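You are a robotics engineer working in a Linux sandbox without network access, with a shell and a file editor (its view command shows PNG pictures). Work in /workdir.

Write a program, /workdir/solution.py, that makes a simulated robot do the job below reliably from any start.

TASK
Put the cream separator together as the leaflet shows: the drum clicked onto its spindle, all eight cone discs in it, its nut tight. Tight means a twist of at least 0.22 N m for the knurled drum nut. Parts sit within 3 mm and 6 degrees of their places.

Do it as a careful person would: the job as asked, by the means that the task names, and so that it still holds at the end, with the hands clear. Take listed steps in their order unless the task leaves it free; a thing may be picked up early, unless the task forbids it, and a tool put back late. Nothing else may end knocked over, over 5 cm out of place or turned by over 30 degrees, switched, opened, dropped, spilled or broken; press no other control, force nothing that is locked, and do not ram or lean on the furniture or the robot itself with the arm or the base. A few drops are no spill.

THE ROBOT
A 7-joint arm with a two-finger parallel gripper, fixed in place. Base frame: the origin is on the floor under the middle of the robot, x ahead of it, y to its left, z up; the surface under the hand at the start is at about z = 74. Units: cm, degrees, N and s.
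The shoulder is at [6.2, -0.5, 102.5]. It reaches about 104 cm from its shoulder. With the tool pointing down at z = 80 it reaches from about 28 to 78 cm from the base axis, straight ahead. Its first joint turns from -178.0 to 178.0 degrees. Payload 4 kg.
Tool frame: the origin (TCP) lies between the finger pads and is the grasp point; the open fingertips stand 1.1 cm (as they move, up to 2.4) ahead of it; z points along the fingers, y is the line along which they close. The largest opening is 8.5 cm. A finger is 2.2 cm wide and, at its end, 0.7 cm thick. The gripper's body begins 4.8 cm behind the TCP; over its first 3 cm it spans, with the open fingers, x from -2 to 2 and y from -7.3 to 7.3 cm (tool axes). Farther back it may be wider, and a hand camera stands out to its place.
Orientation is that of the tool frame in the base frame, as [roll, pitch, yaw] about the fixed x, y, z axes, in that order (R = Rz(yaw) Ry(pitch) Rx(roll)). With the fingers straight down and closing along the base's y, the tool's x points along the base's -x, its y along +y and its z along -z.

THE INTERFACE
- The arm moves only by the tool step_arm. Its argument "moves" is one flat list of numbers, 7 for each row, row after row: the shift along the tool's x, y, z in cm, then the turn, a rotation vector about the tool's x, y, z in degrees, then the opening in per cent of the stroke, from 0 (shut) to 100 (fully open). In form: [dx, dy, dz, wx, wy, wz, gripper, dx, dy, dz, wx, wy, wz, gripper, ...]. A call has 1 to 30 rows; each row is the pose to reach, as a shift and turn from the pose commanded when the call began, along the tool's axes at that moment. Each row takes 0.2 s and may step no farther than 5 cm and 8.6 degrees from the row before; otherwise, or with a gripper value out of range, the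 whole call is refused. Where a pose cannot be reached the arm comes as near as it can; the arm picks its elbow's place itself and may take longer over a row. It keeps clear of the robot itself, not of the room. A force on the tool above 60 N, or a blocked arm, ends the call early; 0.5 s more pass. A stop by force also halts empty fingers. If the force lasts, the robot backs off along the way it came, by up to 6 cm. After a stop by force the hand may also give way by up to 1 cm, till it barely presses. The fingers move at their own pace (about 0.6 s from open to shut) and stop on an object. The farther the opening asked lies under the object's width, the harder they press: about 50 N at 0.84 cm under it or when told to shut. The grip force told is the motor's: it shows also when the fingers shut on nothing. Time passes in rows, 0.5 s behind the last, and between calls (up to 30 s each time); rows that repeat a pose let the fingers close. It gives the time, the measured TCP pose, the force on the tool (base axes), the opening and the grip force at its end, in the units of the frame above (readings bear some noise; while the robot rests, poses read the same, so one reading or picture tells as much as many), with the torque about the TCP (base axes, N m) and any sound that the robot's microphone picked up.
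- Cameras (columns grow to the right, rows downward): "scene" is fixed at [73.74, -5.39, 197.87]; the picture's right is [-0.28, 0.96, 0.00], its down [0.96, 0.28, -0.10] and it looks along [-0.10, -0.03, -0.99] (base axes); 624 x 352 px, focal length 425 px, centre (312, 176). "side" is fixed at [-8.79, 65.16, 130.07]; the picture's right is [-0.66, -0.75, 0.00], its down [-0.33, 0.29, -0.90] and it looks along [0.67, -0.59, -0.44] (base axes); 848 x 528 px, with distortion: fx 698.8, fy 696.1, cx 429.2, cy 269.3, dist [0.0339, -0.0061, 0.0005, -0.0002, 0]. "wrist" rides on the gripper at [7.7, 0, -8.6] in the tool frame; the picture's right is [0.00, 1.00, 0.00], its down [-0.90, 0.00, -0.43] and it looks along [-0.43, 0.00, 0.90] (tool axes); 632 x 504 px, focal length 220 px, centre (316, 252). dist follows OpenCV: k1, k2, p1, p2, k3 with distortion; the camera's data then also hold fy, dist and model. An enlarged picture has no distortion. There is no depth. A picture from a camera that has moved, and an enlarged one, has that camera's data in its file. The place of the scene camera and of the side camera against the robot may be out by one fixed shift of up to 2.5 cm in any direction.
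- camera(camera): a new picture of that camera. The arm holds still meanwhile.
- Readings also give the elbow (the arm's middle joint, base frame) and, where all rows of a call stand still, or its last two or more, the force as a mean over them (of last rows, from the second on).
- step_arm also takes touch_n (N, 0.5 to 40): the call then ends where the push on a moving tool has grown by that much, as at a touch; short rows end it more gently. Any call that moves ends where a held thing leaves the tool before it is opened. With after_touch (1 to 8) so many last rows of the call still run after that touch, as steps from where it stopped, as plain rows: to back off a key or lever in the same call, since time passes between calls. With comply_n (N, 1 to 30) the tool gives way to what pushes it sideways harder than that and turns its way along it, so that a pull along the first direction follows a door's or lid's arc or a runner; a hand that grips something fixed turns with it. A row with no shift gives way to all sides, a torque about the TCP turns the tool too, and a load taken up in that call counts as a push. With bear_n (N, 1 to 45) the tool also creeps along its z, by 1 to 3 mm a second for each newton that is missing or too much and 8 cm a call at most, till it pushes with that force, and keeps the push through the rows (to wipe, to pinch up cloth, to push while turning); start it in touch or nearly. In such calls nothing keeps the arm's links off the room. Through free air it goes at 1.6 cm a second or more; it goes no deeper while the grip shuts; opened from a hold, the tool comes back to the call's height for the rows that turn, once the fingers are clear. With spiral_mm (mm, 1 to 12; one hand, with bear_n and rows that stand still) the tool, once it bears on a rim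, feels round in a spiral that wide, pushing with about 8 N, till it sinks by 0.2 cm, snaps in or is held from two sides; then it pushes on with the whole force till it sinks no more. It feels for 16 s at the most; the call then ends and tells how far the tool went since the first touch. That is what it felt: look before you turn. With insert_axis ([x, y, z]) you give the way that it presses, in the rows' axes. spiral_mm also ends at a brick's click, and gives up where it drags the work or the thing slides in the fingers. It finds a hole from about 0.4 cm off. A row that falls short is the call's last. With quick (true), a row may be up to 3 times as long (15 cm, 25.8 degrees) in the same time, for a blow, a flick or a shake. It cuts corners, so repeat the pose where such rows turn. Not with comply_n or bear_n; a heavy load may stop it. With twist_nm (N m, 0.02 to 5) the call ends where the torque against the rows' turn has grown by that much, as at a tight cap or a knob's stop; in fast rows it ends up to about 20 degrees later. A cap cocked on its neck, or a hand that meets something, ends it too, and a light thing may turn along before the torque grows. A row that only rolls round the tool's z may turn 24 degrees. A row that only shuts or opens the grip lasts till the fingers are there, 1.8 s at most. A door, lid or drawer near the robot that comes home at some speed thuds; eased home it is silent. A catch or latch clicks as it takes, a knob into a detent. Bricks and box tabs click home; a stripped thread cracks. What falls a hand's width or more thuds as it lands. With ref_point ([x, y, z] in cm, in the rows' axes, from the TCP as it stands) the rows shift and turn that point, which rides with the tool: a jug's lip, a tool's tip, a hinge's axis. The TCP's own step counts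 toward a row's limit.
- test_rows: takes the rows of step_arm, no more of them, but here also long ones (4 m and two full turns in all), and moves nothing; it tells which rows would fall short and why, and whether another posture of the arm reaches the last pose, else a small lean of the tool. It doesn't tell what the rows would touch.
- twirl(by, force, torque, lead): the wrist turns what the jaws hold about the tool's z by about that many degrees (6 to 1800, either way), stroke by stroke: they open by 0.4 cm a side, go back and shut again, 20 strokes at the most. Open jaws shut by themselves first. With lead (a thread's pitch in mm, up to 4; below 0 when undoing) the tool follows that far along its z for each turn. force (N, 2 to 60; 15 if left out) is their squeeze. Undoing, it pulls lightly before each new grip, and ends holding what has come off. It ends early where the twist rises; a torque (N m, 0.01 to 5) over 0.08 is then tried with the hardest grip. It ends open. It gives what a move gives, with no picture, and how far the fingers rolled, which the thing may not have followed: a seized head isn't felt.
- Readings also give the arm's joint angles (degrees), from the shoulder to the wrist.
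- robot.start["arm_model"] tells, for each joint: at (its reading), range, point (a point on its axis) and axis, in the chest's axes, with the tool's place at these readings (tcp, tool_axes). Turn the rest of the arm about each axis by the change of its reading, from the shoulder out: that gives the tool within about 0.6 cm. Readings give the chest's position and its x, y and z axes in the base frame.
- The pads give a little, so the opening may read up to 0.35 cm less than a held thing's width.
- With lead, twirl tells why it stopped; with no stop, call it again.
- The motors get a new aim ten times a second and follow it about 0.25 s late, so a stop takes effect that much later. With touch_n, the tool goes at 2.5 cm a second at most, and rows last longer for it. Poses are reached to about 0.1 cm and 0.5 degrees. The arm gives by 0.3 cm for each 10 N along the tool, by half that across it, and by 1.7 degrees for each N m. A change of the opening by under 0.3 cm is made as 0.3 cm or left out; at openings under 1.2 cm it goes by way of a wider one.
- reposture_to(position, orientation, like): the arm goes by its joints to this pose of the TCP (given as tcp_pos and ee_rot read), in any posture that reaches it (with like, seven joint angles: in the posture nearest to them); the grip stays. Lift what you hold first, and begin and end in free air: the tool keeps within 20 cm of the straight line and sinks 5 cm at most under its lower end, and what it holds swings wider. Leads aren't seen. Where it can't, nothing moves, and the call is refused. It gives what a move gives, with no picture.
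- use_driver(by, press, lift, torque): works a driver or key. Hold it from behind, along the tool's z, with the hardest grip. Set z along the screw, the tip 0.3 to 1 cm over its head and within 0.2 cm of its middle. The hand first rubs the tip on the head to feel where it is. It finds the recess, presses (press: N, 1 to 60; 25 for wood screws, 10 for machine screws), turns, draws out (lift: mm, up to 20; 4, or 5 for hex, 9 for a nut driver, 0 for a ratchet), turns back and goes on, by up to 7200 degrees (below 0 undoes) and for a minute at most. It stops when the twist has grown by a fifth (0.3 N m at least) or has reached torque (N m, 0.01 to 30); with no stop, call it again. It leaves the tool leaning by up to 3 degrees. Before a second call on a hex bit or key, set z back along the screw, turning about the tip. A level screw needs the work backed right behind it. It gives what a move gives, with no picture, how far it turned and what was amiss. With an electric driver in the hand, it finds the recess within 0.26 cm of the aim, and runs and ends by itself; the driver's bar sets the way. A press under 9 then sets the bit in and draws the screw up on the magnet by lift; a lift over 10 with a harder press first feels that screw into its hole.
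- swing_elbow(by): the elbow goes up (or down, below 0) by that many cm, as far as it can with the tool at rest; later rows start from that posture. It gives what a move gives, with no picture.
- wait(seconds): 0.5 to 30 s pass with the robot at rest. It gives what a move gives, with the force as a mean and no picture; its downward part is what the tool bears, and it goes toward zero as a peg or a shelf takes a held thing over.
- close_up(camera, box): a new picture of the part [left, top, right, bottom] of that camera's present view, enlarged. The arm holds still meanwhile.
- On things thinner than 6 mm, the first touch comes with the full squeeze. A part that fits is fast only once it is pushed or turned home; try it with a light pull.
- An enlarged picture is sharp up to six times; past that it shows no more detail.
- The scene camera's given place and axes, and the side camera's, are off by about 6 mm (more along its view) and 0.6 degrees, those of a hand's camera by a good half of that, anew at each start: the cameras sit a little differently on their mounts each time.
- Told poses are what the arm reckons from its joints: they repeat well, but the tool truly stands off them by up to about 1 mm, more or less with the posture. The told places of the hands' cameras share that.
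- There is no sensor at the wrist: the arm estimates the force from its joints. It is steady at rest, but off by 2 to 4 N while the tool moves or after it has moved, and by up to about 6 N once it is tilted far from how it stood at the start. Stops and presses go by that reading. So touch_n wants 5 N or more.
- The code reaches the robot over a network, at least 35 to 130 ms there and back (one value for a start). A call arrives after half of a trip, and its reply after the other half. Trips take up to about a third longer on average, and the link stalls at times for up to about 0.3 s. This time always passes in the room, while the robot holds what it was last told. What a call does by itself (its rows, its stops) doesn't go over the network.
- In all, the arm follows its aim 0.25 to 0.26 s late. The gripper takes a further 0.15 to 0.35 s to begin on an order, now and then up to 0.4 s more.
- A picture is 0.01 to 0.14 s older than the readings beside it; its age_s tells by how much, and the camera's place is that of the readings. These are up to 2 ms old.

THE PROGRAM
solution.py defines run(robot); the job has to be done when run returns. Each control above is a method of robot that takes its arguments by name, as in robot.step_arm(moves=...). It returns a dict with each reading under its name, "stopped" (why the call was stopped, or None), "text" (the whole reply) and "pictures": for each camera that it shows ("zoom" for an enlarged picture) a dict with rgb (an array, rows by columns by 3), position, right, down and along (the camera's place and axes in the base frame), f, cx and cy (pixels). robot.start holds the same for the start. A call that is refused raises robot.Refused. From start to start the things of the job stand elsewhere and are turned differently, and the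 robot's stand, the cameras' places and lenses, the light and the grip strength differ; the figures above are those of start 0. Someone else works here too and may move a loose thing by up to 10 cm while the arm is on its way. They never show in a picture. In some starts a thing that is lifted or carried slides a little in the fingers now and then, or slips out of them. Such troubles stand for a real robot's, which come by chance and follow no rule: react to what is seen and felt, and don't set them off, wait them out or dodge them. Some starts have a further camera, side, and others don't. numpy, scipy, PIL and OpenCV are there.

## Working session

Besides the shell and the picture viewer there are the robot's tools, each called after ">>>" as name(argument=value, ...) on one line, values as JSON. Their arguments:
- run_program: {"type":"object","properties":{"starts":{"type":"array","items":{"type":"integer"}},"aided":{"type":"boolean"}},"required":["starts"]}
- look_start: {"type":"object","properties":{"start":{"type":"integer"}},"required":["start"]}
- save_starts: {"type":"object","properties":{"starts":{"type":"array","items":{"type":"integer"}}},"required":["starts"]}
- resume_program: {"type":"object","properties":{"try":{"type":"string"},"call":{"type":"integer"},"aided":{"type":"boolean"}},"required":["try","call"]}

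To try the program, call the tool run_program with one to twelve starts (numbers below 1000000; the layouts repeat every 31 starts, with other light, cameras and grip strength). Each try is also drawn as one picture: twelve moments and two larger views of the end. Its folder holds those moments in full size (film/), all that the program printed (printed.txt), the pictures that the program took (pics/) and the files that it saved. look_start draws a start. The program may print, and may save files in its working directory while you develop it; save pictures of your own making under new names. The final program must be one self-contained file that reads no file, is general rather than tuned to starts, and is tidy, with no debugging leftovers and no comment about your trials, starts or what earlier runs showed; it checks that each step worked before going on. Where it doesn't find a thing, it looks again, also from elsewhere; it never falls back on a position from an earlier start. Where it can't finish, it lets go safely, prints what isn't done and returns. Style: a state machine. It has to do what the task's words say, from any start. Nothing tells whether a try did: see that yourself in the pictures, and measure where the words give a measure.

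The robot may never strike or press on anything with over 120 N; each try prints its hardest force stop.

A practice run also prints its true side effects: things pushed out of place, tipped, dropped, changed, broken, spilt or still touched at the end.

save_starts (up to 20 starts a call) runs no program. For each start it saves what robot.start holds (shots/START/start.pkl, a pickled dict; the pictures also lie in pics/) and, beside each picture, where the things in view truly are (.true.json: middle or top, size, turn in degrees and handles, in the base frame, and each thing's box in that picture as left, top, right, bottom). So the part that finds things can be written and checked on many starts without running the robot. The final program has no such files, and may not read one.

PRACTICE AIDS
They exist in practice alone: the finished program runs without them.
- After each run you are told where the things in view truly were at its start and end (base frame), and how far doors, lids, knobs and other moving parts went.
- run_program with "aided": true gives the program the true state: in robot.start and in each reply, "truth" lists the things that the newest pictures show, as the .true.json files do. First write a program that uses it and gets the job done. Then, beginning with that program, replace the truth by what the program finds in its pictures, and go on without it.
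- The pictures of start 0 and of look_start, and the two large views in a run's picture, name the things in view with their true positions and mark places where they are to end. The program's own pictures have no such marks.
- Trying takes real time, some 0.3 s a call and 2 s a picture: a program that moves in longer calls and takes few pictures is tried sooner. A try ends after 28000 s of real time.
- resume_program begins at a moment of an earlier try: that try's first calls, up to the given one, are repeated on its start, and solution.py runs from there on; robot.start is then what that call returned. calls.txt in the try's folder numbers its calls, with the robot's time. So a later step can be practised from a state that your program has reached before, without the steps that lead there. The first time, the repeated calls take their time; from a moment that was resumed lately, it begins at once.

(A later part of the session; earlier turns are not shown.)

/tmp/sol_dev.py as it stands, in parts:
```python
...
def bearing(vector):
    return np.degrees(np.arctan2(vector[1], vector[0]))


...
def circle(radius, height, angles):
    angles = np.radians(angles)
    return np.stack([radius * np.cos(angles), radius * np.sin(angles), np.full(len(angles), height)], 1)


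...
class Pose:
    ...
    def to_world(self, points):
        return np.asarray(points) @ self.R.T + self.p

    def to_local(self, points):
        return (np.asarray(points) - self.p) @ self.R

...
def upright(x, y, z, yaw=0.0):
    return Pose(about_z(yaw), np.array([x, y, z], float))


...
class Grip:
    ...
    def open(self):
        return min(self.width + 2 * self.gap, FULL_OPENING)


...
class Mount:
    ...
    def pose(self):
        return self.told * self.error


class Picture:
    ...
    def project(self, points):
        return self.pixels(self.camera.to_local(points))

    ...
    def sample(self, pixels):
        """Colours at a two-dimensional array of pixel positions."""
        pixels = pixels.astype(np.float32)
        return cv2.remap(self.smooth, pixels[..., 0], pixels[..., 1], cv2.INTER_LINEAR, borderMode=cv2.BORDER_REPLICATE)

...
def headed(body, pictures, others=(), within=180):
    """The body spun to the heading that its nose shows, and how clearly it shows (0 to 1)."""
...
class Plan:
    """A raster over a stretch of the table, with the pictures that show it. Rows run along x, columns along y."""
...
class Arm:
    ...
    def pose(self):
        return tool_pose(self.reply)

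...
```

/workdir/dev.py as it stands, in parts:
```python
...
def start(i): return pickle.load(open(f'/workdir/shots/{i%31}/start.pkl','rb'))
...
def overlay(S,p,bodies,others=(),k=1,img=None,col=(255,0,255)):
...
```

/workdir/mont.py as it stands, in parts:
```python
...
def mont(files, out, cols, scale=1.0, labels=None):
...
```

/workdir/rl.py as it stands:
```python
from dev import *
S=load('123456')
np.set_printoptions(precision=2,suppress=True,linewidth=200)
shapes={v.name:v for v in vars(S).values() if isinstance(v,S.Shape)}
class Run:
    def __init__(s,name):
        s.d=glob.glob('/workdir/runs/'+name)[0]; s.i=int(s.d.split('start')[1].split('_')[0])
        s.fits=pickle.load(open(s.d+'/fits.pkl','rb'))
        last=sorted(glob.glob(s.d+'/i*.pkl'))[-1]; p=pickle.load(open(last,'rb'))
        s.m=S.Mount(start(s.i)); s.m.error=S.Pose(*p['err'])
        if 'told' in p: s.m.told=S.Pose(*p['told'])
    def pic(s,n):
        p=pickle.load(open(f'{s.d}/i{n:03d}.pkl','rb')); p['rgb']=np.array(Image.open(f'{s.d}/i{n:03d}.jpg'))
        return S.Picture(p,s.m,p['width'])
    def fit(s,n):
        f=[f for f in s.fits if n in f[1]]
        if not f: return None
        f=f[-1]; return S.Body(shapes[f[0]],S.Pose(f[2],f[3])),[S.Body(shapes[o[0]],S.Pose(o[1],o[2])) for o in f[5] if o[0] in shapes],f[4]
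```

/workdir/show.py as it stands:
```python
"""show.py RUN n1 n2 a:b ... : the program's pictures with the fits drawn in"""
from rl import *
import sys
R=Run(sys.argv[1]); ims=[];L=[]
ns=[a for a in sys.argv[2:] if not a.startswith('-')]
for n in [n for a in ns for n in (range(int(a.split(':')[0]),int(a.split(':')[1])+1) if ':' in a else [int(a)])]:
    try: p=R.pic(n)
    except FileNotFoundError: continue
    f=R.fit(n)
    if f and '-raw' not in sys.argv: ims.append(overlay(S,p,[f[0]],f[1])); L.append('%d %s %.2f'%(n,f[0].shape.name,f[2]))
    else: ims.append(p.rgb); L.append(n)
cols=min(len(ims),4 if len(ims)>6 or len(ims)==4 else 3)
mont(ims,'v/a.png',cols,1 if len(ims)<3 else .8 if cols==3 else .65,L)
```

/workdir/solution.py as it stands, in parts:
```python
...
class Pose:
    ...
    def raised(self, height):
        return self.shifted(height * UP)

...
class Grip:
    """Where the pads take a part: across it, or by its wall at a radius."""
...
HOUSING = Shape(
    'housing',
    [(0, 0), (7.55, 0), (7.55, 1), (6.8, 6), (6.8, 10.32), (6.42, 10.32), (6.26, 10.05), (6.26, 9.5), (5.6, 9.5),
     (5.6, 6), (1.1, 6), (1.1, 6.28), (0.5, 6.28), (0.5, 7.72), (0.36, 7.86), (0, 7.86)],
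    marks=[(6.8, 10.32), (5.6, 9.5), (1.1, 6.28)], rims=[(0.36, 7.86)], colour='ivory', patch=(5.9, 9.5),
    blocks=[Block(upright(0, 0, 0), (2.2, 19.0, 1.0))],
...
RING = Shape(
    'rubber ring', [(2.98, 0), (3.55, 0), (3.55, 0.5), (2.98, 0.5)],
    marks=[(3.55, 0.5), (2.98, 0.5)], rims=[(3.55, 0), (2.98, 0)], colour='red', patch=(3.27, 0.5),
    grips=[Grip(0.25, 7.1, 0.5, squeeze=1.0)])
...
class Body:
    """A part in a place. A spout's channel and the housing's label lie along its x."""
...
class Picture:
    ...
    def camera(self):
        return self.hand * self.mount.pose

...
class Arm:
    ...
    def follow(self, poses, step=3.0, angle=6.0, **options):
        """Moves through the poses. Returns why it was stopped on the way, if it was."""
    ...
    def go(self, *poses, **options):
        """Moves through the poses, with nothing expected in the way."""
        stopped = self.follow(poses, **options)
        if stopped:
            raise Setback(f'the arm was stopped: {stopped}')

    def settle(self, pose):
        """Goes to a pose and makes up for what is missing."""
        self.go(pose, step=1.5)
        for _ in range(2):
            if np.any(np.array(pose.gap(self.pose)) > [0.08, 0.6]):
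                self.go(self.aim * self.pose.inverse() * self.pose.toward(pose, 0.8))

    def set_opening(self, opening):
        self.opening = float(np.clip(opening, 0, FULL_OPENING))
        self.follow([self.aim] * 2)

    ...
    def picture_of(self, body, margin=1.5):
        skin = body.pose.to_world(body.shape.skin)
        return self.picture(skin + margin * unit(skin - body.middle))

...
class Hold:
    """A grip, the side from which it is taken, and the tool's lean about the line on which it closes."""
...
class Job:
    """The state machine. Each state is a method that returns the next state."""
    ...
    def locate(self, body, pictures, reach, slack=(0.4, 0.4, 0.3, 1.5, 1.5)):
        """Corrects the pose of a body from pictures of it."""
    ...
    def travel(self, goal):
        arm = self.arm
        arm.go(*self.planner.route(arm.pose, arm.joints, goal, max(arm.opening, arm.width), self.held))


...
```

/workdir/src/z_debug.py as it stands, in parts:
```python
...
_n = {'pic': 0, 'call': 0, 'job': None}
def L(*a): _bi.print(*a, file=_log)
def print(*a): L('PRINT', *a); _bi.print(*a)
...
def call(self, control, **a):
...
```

View /workdir/v/a.png

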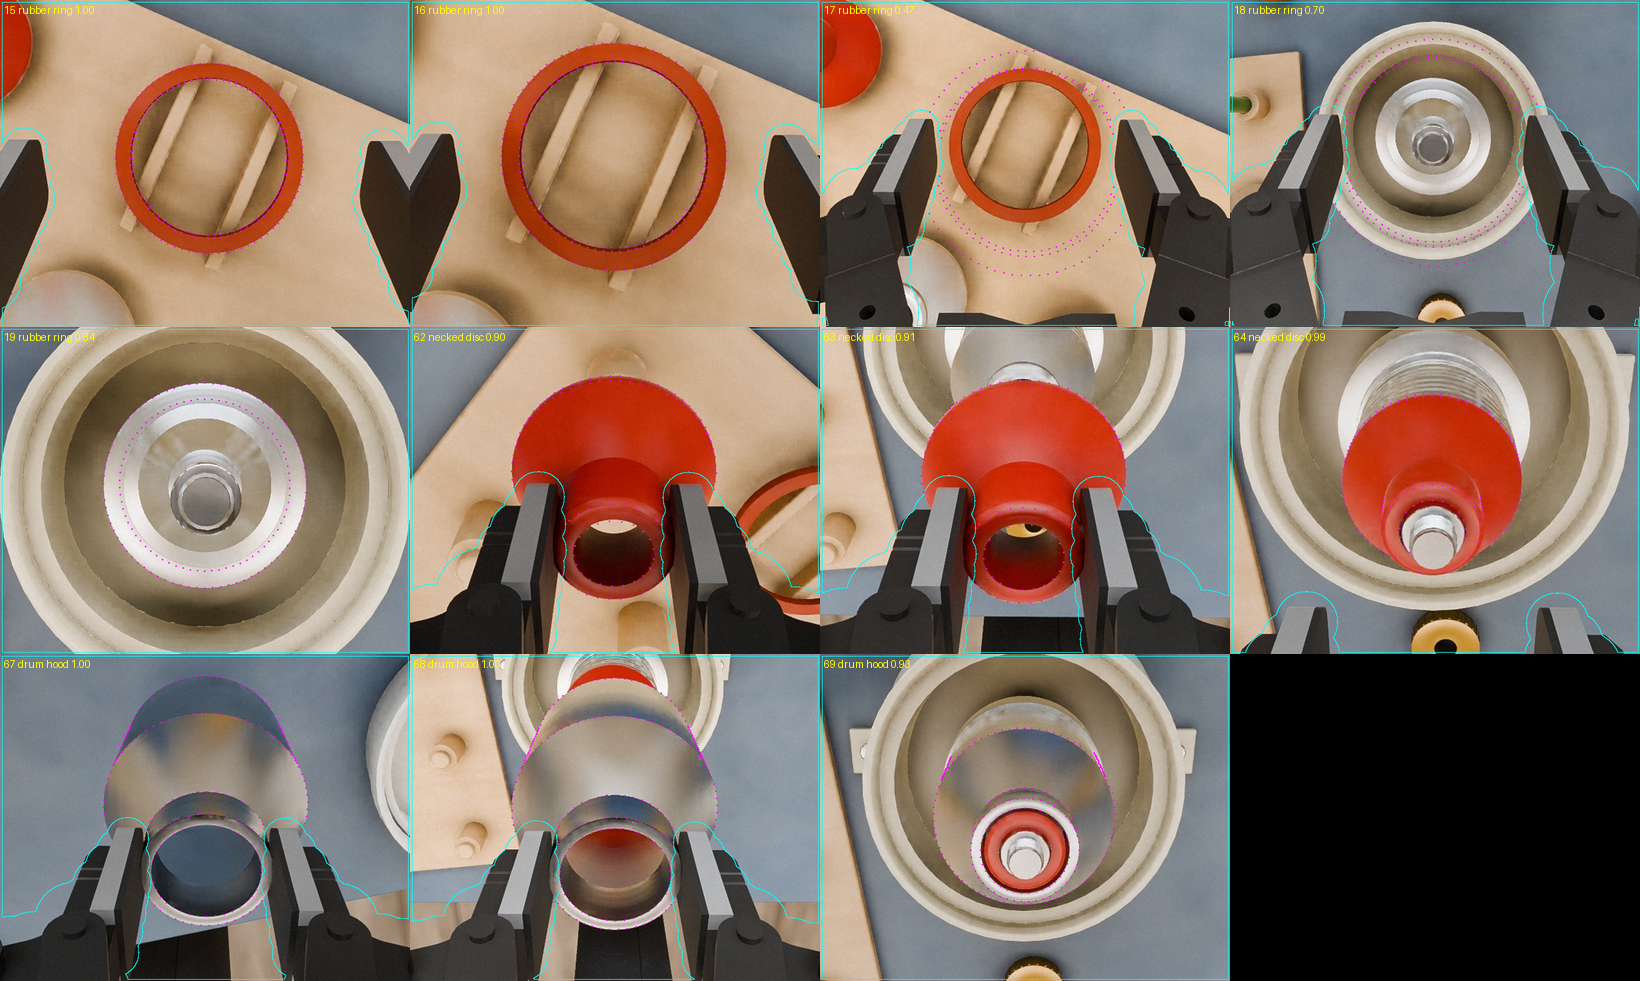

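```bash
cd /workdir && cat > t7.py <<'E'
from rl import *
R=Run('010_start8'); ims=[]
for n in (75,77,78,79):
    p=R.pic(n); b,o,_=R.fit(n); h,sc=S.headed(b,[p],o,25); print(n,S.bearing(b.pose.R[:,0]),S.bearing(h.pose.R[:,0]),sc)
    im=overlay(S,p,[b],o)
    for u in p.project(h.pose.to_world(b.shape.nose.on)): cv2.circle(im,tuple(int(x) for x in u),1,(255,255,0),-1)
    ims.append(im)
p=R.pic(16); pl=S.Plan([p],(52,25),(65,38)); pl.CELL=.2
b=R.fit(16)[0]; g=np.arange(-6,6,.025); P=np.stack(np.meshgrid(g,g,indexing='ij'),-1); P=np.dstack([P,np.zeros(P.shape[:2])])
im=np.uint8(p.sample(p.project(S.upright(*b.pose.p,6).to_world(P))))
for k in range(0,480,40): im[::4,k]=0; im[k,::4]=0
ims.append(im)
ims.append(np.array(Image.open(sorted(glob.glob(R.d+'/film/*'))[-1]).convert('RGB').resize((632,400))))
mont(ims,'v/a.png',3,1)
print(sorted(glob.glob(R.d+'/film/*'))[-4:])
p=R.pic(101); t=[f for f in R.fits if f[0]=='milk tank'][-1]
rim=S.Pose(t[2],t[3]).to_world(S.circle(8.15,8.5,np.arange(0,360,10))); loc=p.hand.to_local(rim); print(loc[np.argsort(np.hypot(loc[:,0],loc[:,1]))[:9]])
E
python3 t7.py
```

```text
75 -67.99988423849837 -67.99988423849837 0.37590370962108566
77 -68.10217172957688 -54.10342513188865 0.21185265805689332
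78 119.78669481250301 128.79302158502398 0.1363327812977671
79 120.00122168397415 95.00102047753481 0.15335818908949506
['/workdir/runs/010_start8/film/08_336s.png', '/workdir/runs/010_start8/film/09_416s.png', '/workdir/runs/010_start8/film/10_559s.png', '/workdir/runs/010_start8/film/11_689s.png']
[[  2.48   7.42 -17.79]
 [  1.16   7.91 -17.97]
 [  3.86   7.17 -17.6 ]
 [ -0.06   8.62 -18.13]
 [  5.27   7.17 -17.4 ]
 [ -1.14   9.54 -18.27]
 [  6.66   7.41 -17.2 ]
 [ -2.04  10.63 -18.38]
 [  7.98   7.89 -17.  ]]
```

View /workdir/v/a.png

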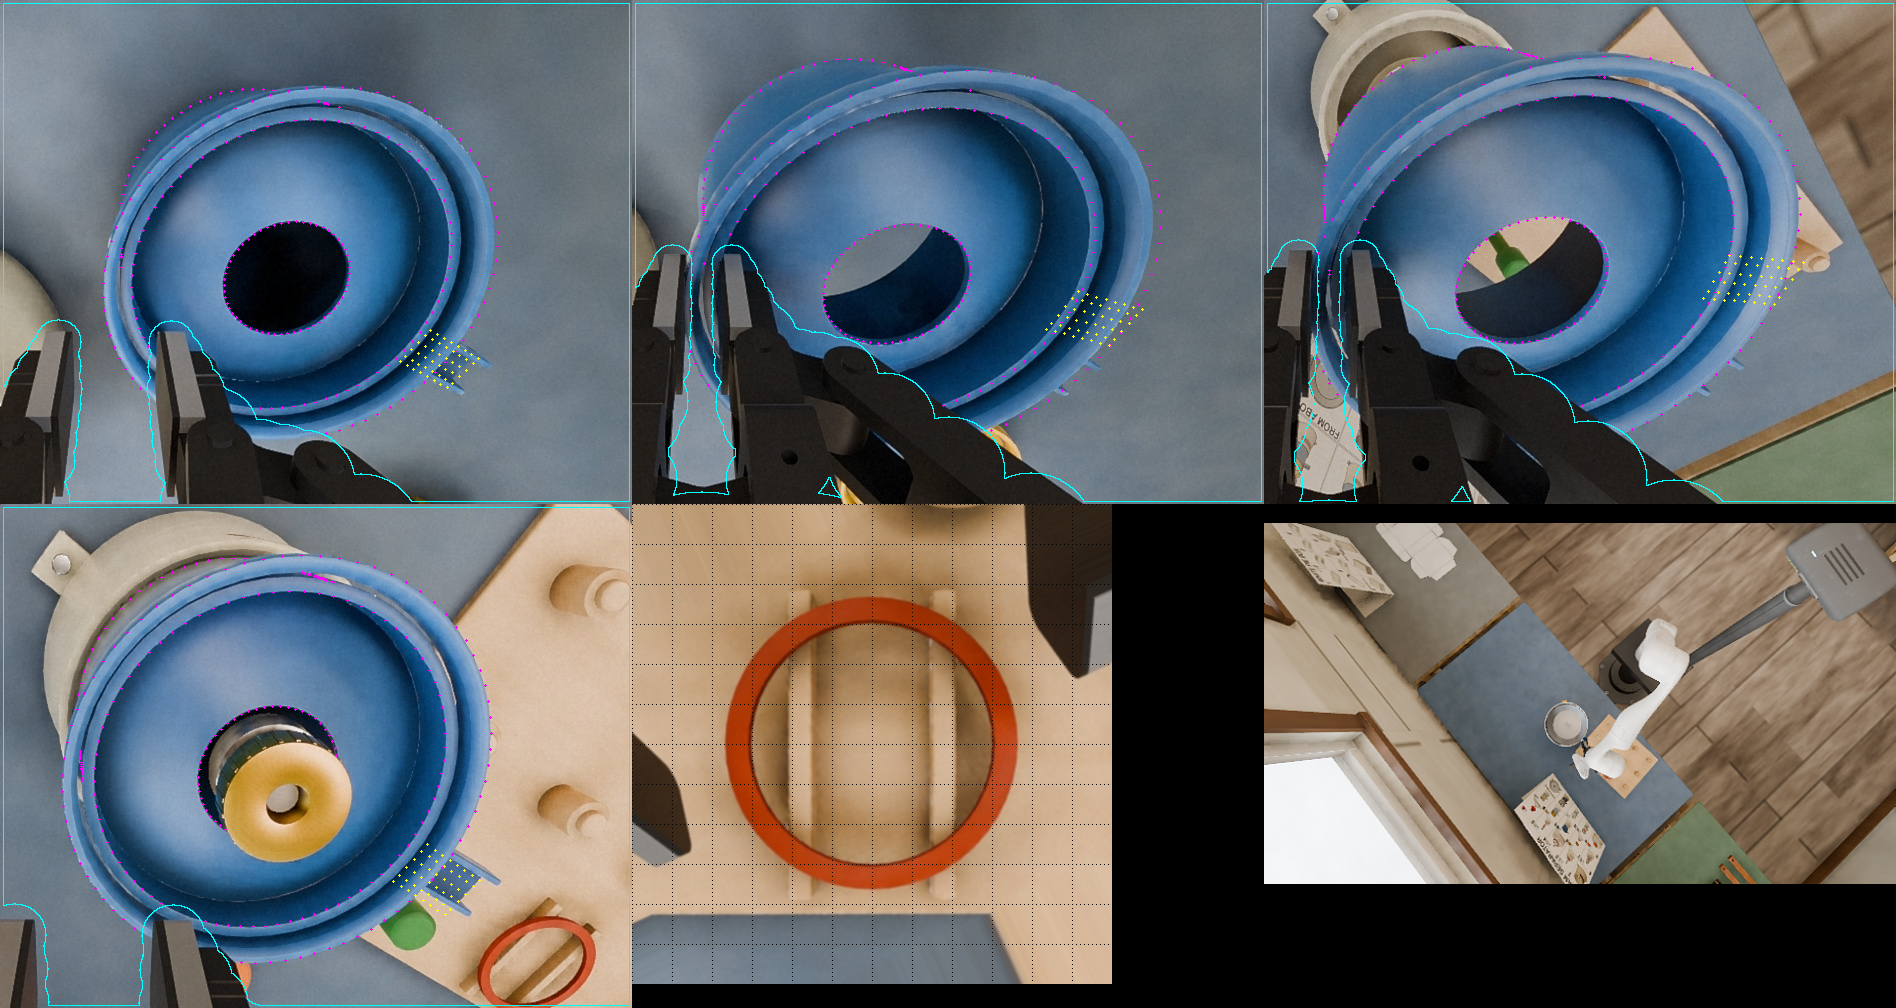

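```bash
cd /workdir && sed -n 38,44p runs/010_start8/calls.txt | cut -c1-150; cat > mkexp.py <<'E'
"""mkexp.py RUN bodyfile : an experiment that starts from a resumed moment, with the run's camera mount"""
from rl import *
import sys
R=Run(sys.argv[1])
src=''.join(open(f).read() for f in sorted(glob.glob('/workdir/src/p[1-9]*.py')))+open('/workdir/src/z_debug.py').read()
src+=f'''
def mk(robot):
    class W: pass
    w=W(); w.Refused=robot.Refused
    for k in ('step_arm','close_up','reposture_to','twirl','wait','camera'): setattr(w,k,getattr(robot,k))
    w.start=dict(robot.start); w.start['pictures']=robot.camera(camera='wrist')['pictures']
    if 'tcp_pos' not in w.start: w.start.update({{k:v for k,v in robot.wait(seconds=.5).items() if k!='pictures'}})
    J=Job(w); _n['job']=J; m=J.arm.mount
    m.told=Pose(np.array({R.m.told.R.tolist()}),np.array({R.m.told.p.tolist()})); m.error=Pose(np.array({R.m.error.R.tolist()}),np.array({R.m.error.p.tolist()}))
    return J
'''+open(sys.argv[2]).read()
open('/workdir/solution.py','w').write(src)
E
cat > exp.py <<'E'
def run(robot):
    J=mk(robot); a=J.arm; J.scene.stack=[Body(HOUSING,upright(58.33,2.14,74.07,180))]
    ring=Body(RING,upright(58.43,31.42,75.87,6)); J.scene.loose=[]
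    a.opening=8.52; a.go(a.pose.raised(3))
    for name,h in (('A',Hold(Grip(.25,7.1,1.0,squeeze=.8),180,0)),('B',Hold(Grip(.25,7.1,1.0,squeeze=1.8),180,0)),
                   ('C',Hold(Grip(.25,.7,.8,radius=3.2,gap=.5),90,0)),('D',Hold(Grip(.25,.7,.45,radius=3.2,gap=.5),90,32))):
        L(name); a.opening=h.grip.open; J.travel((ring.pose*h.tool).raised(5)); J.locate(ring,[a.picture_of(ring)],1.0)
        ring.pose=upright(*ring.pose.p[:2],75.87,6); t=ring.pose*h.tool
        a.go(t.raised(2)); a.follow([t],step=.4,touch_n=8); a.settle(t); a.set_opening(h.grip.width-h.grip.squeeze)
        a.picture_of(ring); a.go(t.raised(2),step=.7); a.call('wait',seconds=4); a.picture_of(Body(RING,ring.pose.raised(2)))
        a.go(t.raised(.1),step=.7); a.set_opening(h.grip.open); a.go(t.raised(5))
E
python3 mkexp.py 010_start8 exp.py
```

```text
38 81.3 s step_arm
39 83.0 s step_arm
40 84.8 s step_arm
41 86.4 s step_arm
42 86.5 s close_up
43 91.8 s step_arm
44 91.9 s close_up
```

>>> resume_program(try="010_start8", call=41)

```text
start 8: the program ran to its end; ended at 168 s after 55 calls; force stops 0; side effects: none; picture: runs/011_start8/film.png
truly, at the start (base frame, cm): rubber ring middle [58.5, 31.5, 76.0], turned -84.0 degrees; cone disc middle [40.5, 40.2, 77.1], turned -84.0 degrees; cone disc middle [41.4, 31.7, 77.1], turned -84.0 degrees; cone disc middle [42.3, 23.3, 77.1], turned -84.0 degrees; cone disc middle [43.2, 14.8, 77.1], turned -84.0 degrees; cone disc middle [48.9, 41.1, 77.1], turned -84.0 degrees; cone disc middle [49.8, 32.6, 77.1], turned -84.0 degrees; cone disc middle [50.7, 24.2, 77.1], turned -84.0 degrees; cone disc middle [51.7, 15.7, 77.1], turned -84.0 degrees; necked disc middle [57.4, 42.0, 77.8], turned -84.0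 degrees; drum hood middle [49.2, -17.7, 78.4], turned -105.0 degrees; milk spout middle [77.0, -3.8, 78.2], turned 23.0 degrees; cream spout middle [68.6, -26.9, 75.8], turned -134.0 degrees; float chamber middle [44.1, -31.8, 75.9], turned -80.0 degrees; float middle [71.5, 15.8, 75.1], turned 8.0 degrees; milk tank middle [49.1, -50.8, 78.2], turned -91.0 degrees
truly, at the end (base frame, cm): rubber ring middle [58.4, 32.0, 76.0], turned -78.0 degrees; cone disc middle [40.5, 40.2, 77.1], turned -84.0 degrees; cone disc middle [41.4, 31.7, 77.1], turned -84.0 degrees; cone disc middle [42.3, 23.3, 77.1], turned -84.0 degrees; cone disc middle [43.2, 14.8, 77.1], turned -84.0 degrees; cone disc middle [48.9, 41.1, 77.1], turned -84.0 degrees; cone disc middle [49.8, 32.6, 77.1], turned -84.0 degrees; cone disc middle [50.7, 24.2, 77.1], turned -84.0 degrees; cone disc middle [51.7, 15.7, 77.1], turned -84.0 degrees; necked disc middle [57.4, 42.0, 77.8], turned -84.0 degrees; drum hood middle [49.2, -17.7, 78.4], turned -105.0 degrees; milk spout middle [77.0, -3.8, 78.2], turned 23.0 degrees; cream spout middle [68.6, -26.9, 75.8], turned -134.0 degrees; float chamber middle [44.1, -31.8, 75.9], turned -80.0 degrees; float middle [71.5, 15.8, 75.1], turned 8.0 degrees; milk tank middle [49.1, -50.8, 78.2], turned -91.0 degrees
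```

```bash
cd /workdir && grep -E "^[A-D]$|wait|step_2 |fit" runs/011_start8/log.txt | cut -c1-120; python3 show.py 011_start8 2 5 8 11 3 6 9 12
```

```text
A
  fit rubber ring i[1] sup 0.93 n228 p[58.43 31.47  1.88] rel[ 0.1  29.33  1.81] moved[-0.    0.05  0.01] tilt 0.0
  c4 t94 step_2  p[58.35 31.43  4.69] e[-0.08 -0.04 -0.04] 0.3 F[-2  2  1] w8.51/0 q[ 21  58 -22  66  21  60 -38] 
  c7 t98 step_2  p[58.42 31.48  2.75] e[0.   0.02 0.02] 0.2 F[0 2 1] w6.36/1 q[ 21  59 -21  68  22  57 -38] mean force: 
  c10 t104 wait {'seconds': 4} p[58.46 31.46  4.76] F[-2  1 -1] w6.33/0 q[ 21  58 -22  66  21  60 -38] mean force: [-2.4
  c13 t108 step_2  p[58.44 31.5   4.11] e[-0.03  0.02  0.05] 0.1 F[0 1 0] w8.37/0 q[ 21  58 -21  67  21  59 -38] mean fo
  c14 t109 step_2  p[58.38 31.51  6.49] e[-0.05  0.04 -1.24] 0.4 F[-1  1  0] w8.37/0 q[ 21  56 -22  66  20  62 -37] 
B
  fit rubber ring i[4] sup 0.92 n228 p[58.44 31.54  1.87] rel[ 0.11 29.4   1.8 ] moved[ 0.01 -0.03 -0.  ] tilt 0.1
  c20 t116 step_2  p[58.47 31.54  2.83] e[0.02 0.01 0.09] 0.3 F[0 2 2] w5.32/2 q[ 22  59 -20  67  21  58 -38] mean force
  c23 t122 wait {'seconds': 4} p[58.42 31.55  4.69] F[-1  1  0] w5.24/0 q[ 22  57 -20  66  20  60 -38] mean force: [-0.9
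  c26 t126 step_2  p[58.47 31.63  4.3 ] e[0.01 0.   0.03] 0.1 F[ 0  2 -1] w8.37/0 q[ 22  58 -20  66  20  59 -37] mean fo
  c27 t127 step_2  p[58.45 31.38  6.24] e[ 0.01 -0.16 -1.49] 0.3 F[-1  2  1] w8.37/0 q[ 21  56 -21  66  19  61 -37] 
C
  c29 t135 step_2  p[55.2  31.22  8.83] e[-0.05  0.02  0.06] 0.4 F[ 0  1 -1] w1.71/0 q[  33   49    1   73   -1   59 -11
  fit rubber ring i[7] sup 0.95 n198 p[58.53 31.62  1.85] rel[ 0.2  29.48  1.78] moved[-0.01 -0.02 -0.02] tilt 0.2
  c31 t137 step_2  p[55.35 31.32  5.83] e[0.01 0.04 0.06] 0.5 F[0 2 1] w1.71/0 q[  33   51    1   74   -1   54 -115] 
  c34 t141 step_2  p[55.32 31.31  3.74] e[-0.02  0.02 -0.02] 0.2 F[0 1 1] w0.76/49 q[  33   53    1   75   -1   52 -115]
  c37 t147 wait {'seconds': 4} p[55.37 31.32  5.78] F[-2  3 -2] w0.76/48 q[  33   51    2   74   -1   55 -115] mean forc
  c40 t149 step_2  p[55.37 31.23  3.83] e[ 0.02 -0.04 -0.02] 0.4 F[0 1 1] w1.71/0 q[  33   53    1   74   -2   53 -115] 
  c41 t150 step_2  p[55.33 31.24  8.85] e[-0.01 -0.04  0.08] 0.4 F[0 2 0] w1.71/0 q[  33   48    2   73   -2   58 -115] 
D
  fit rubber ring i[10] sup 1.00 n167 p[58.47 31.57  1.85] rel[ 0.14 29.43  1.78] moved[-0.05 -0.05 -0.02] tilt 0.1
  c44 t154 step_2  p[55.15 32.35  5.79] e[-0.03  0.07 -0.02] 0.3 F[-1  1  1] w1.71/0 q[  50   68   15   45   12   88 -12
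  c47 t158 step_2  p[55.17 32.31  3.81] e[-0.01  0.02 -0.  ] 0.1 F[-4  1  2] w0.76/48 q[  50   70   15   45   11   86 -1
  c50 t164 wait {'seconds': 4} p[55.18 32.23  5.79] F[-2  1 -3] w0.76/49 q[  50   68   13   45   13   87 -130] mean forc
  c53 t167 step_2  p[55.15 32.32  3.93] e[-0.02  0.02  0.02] 0.3 F[-1  1  0] w1.71/0 q[  50   69   13   46   13   85 -13
  c54 t168 step_2  p[55.21 32.26  8.91] e[ 0.03 -0.02  0.1 ] 0.3 F[-2  2 -2] w1.71/0 q[  50   66   14   45   13   90 -12
```

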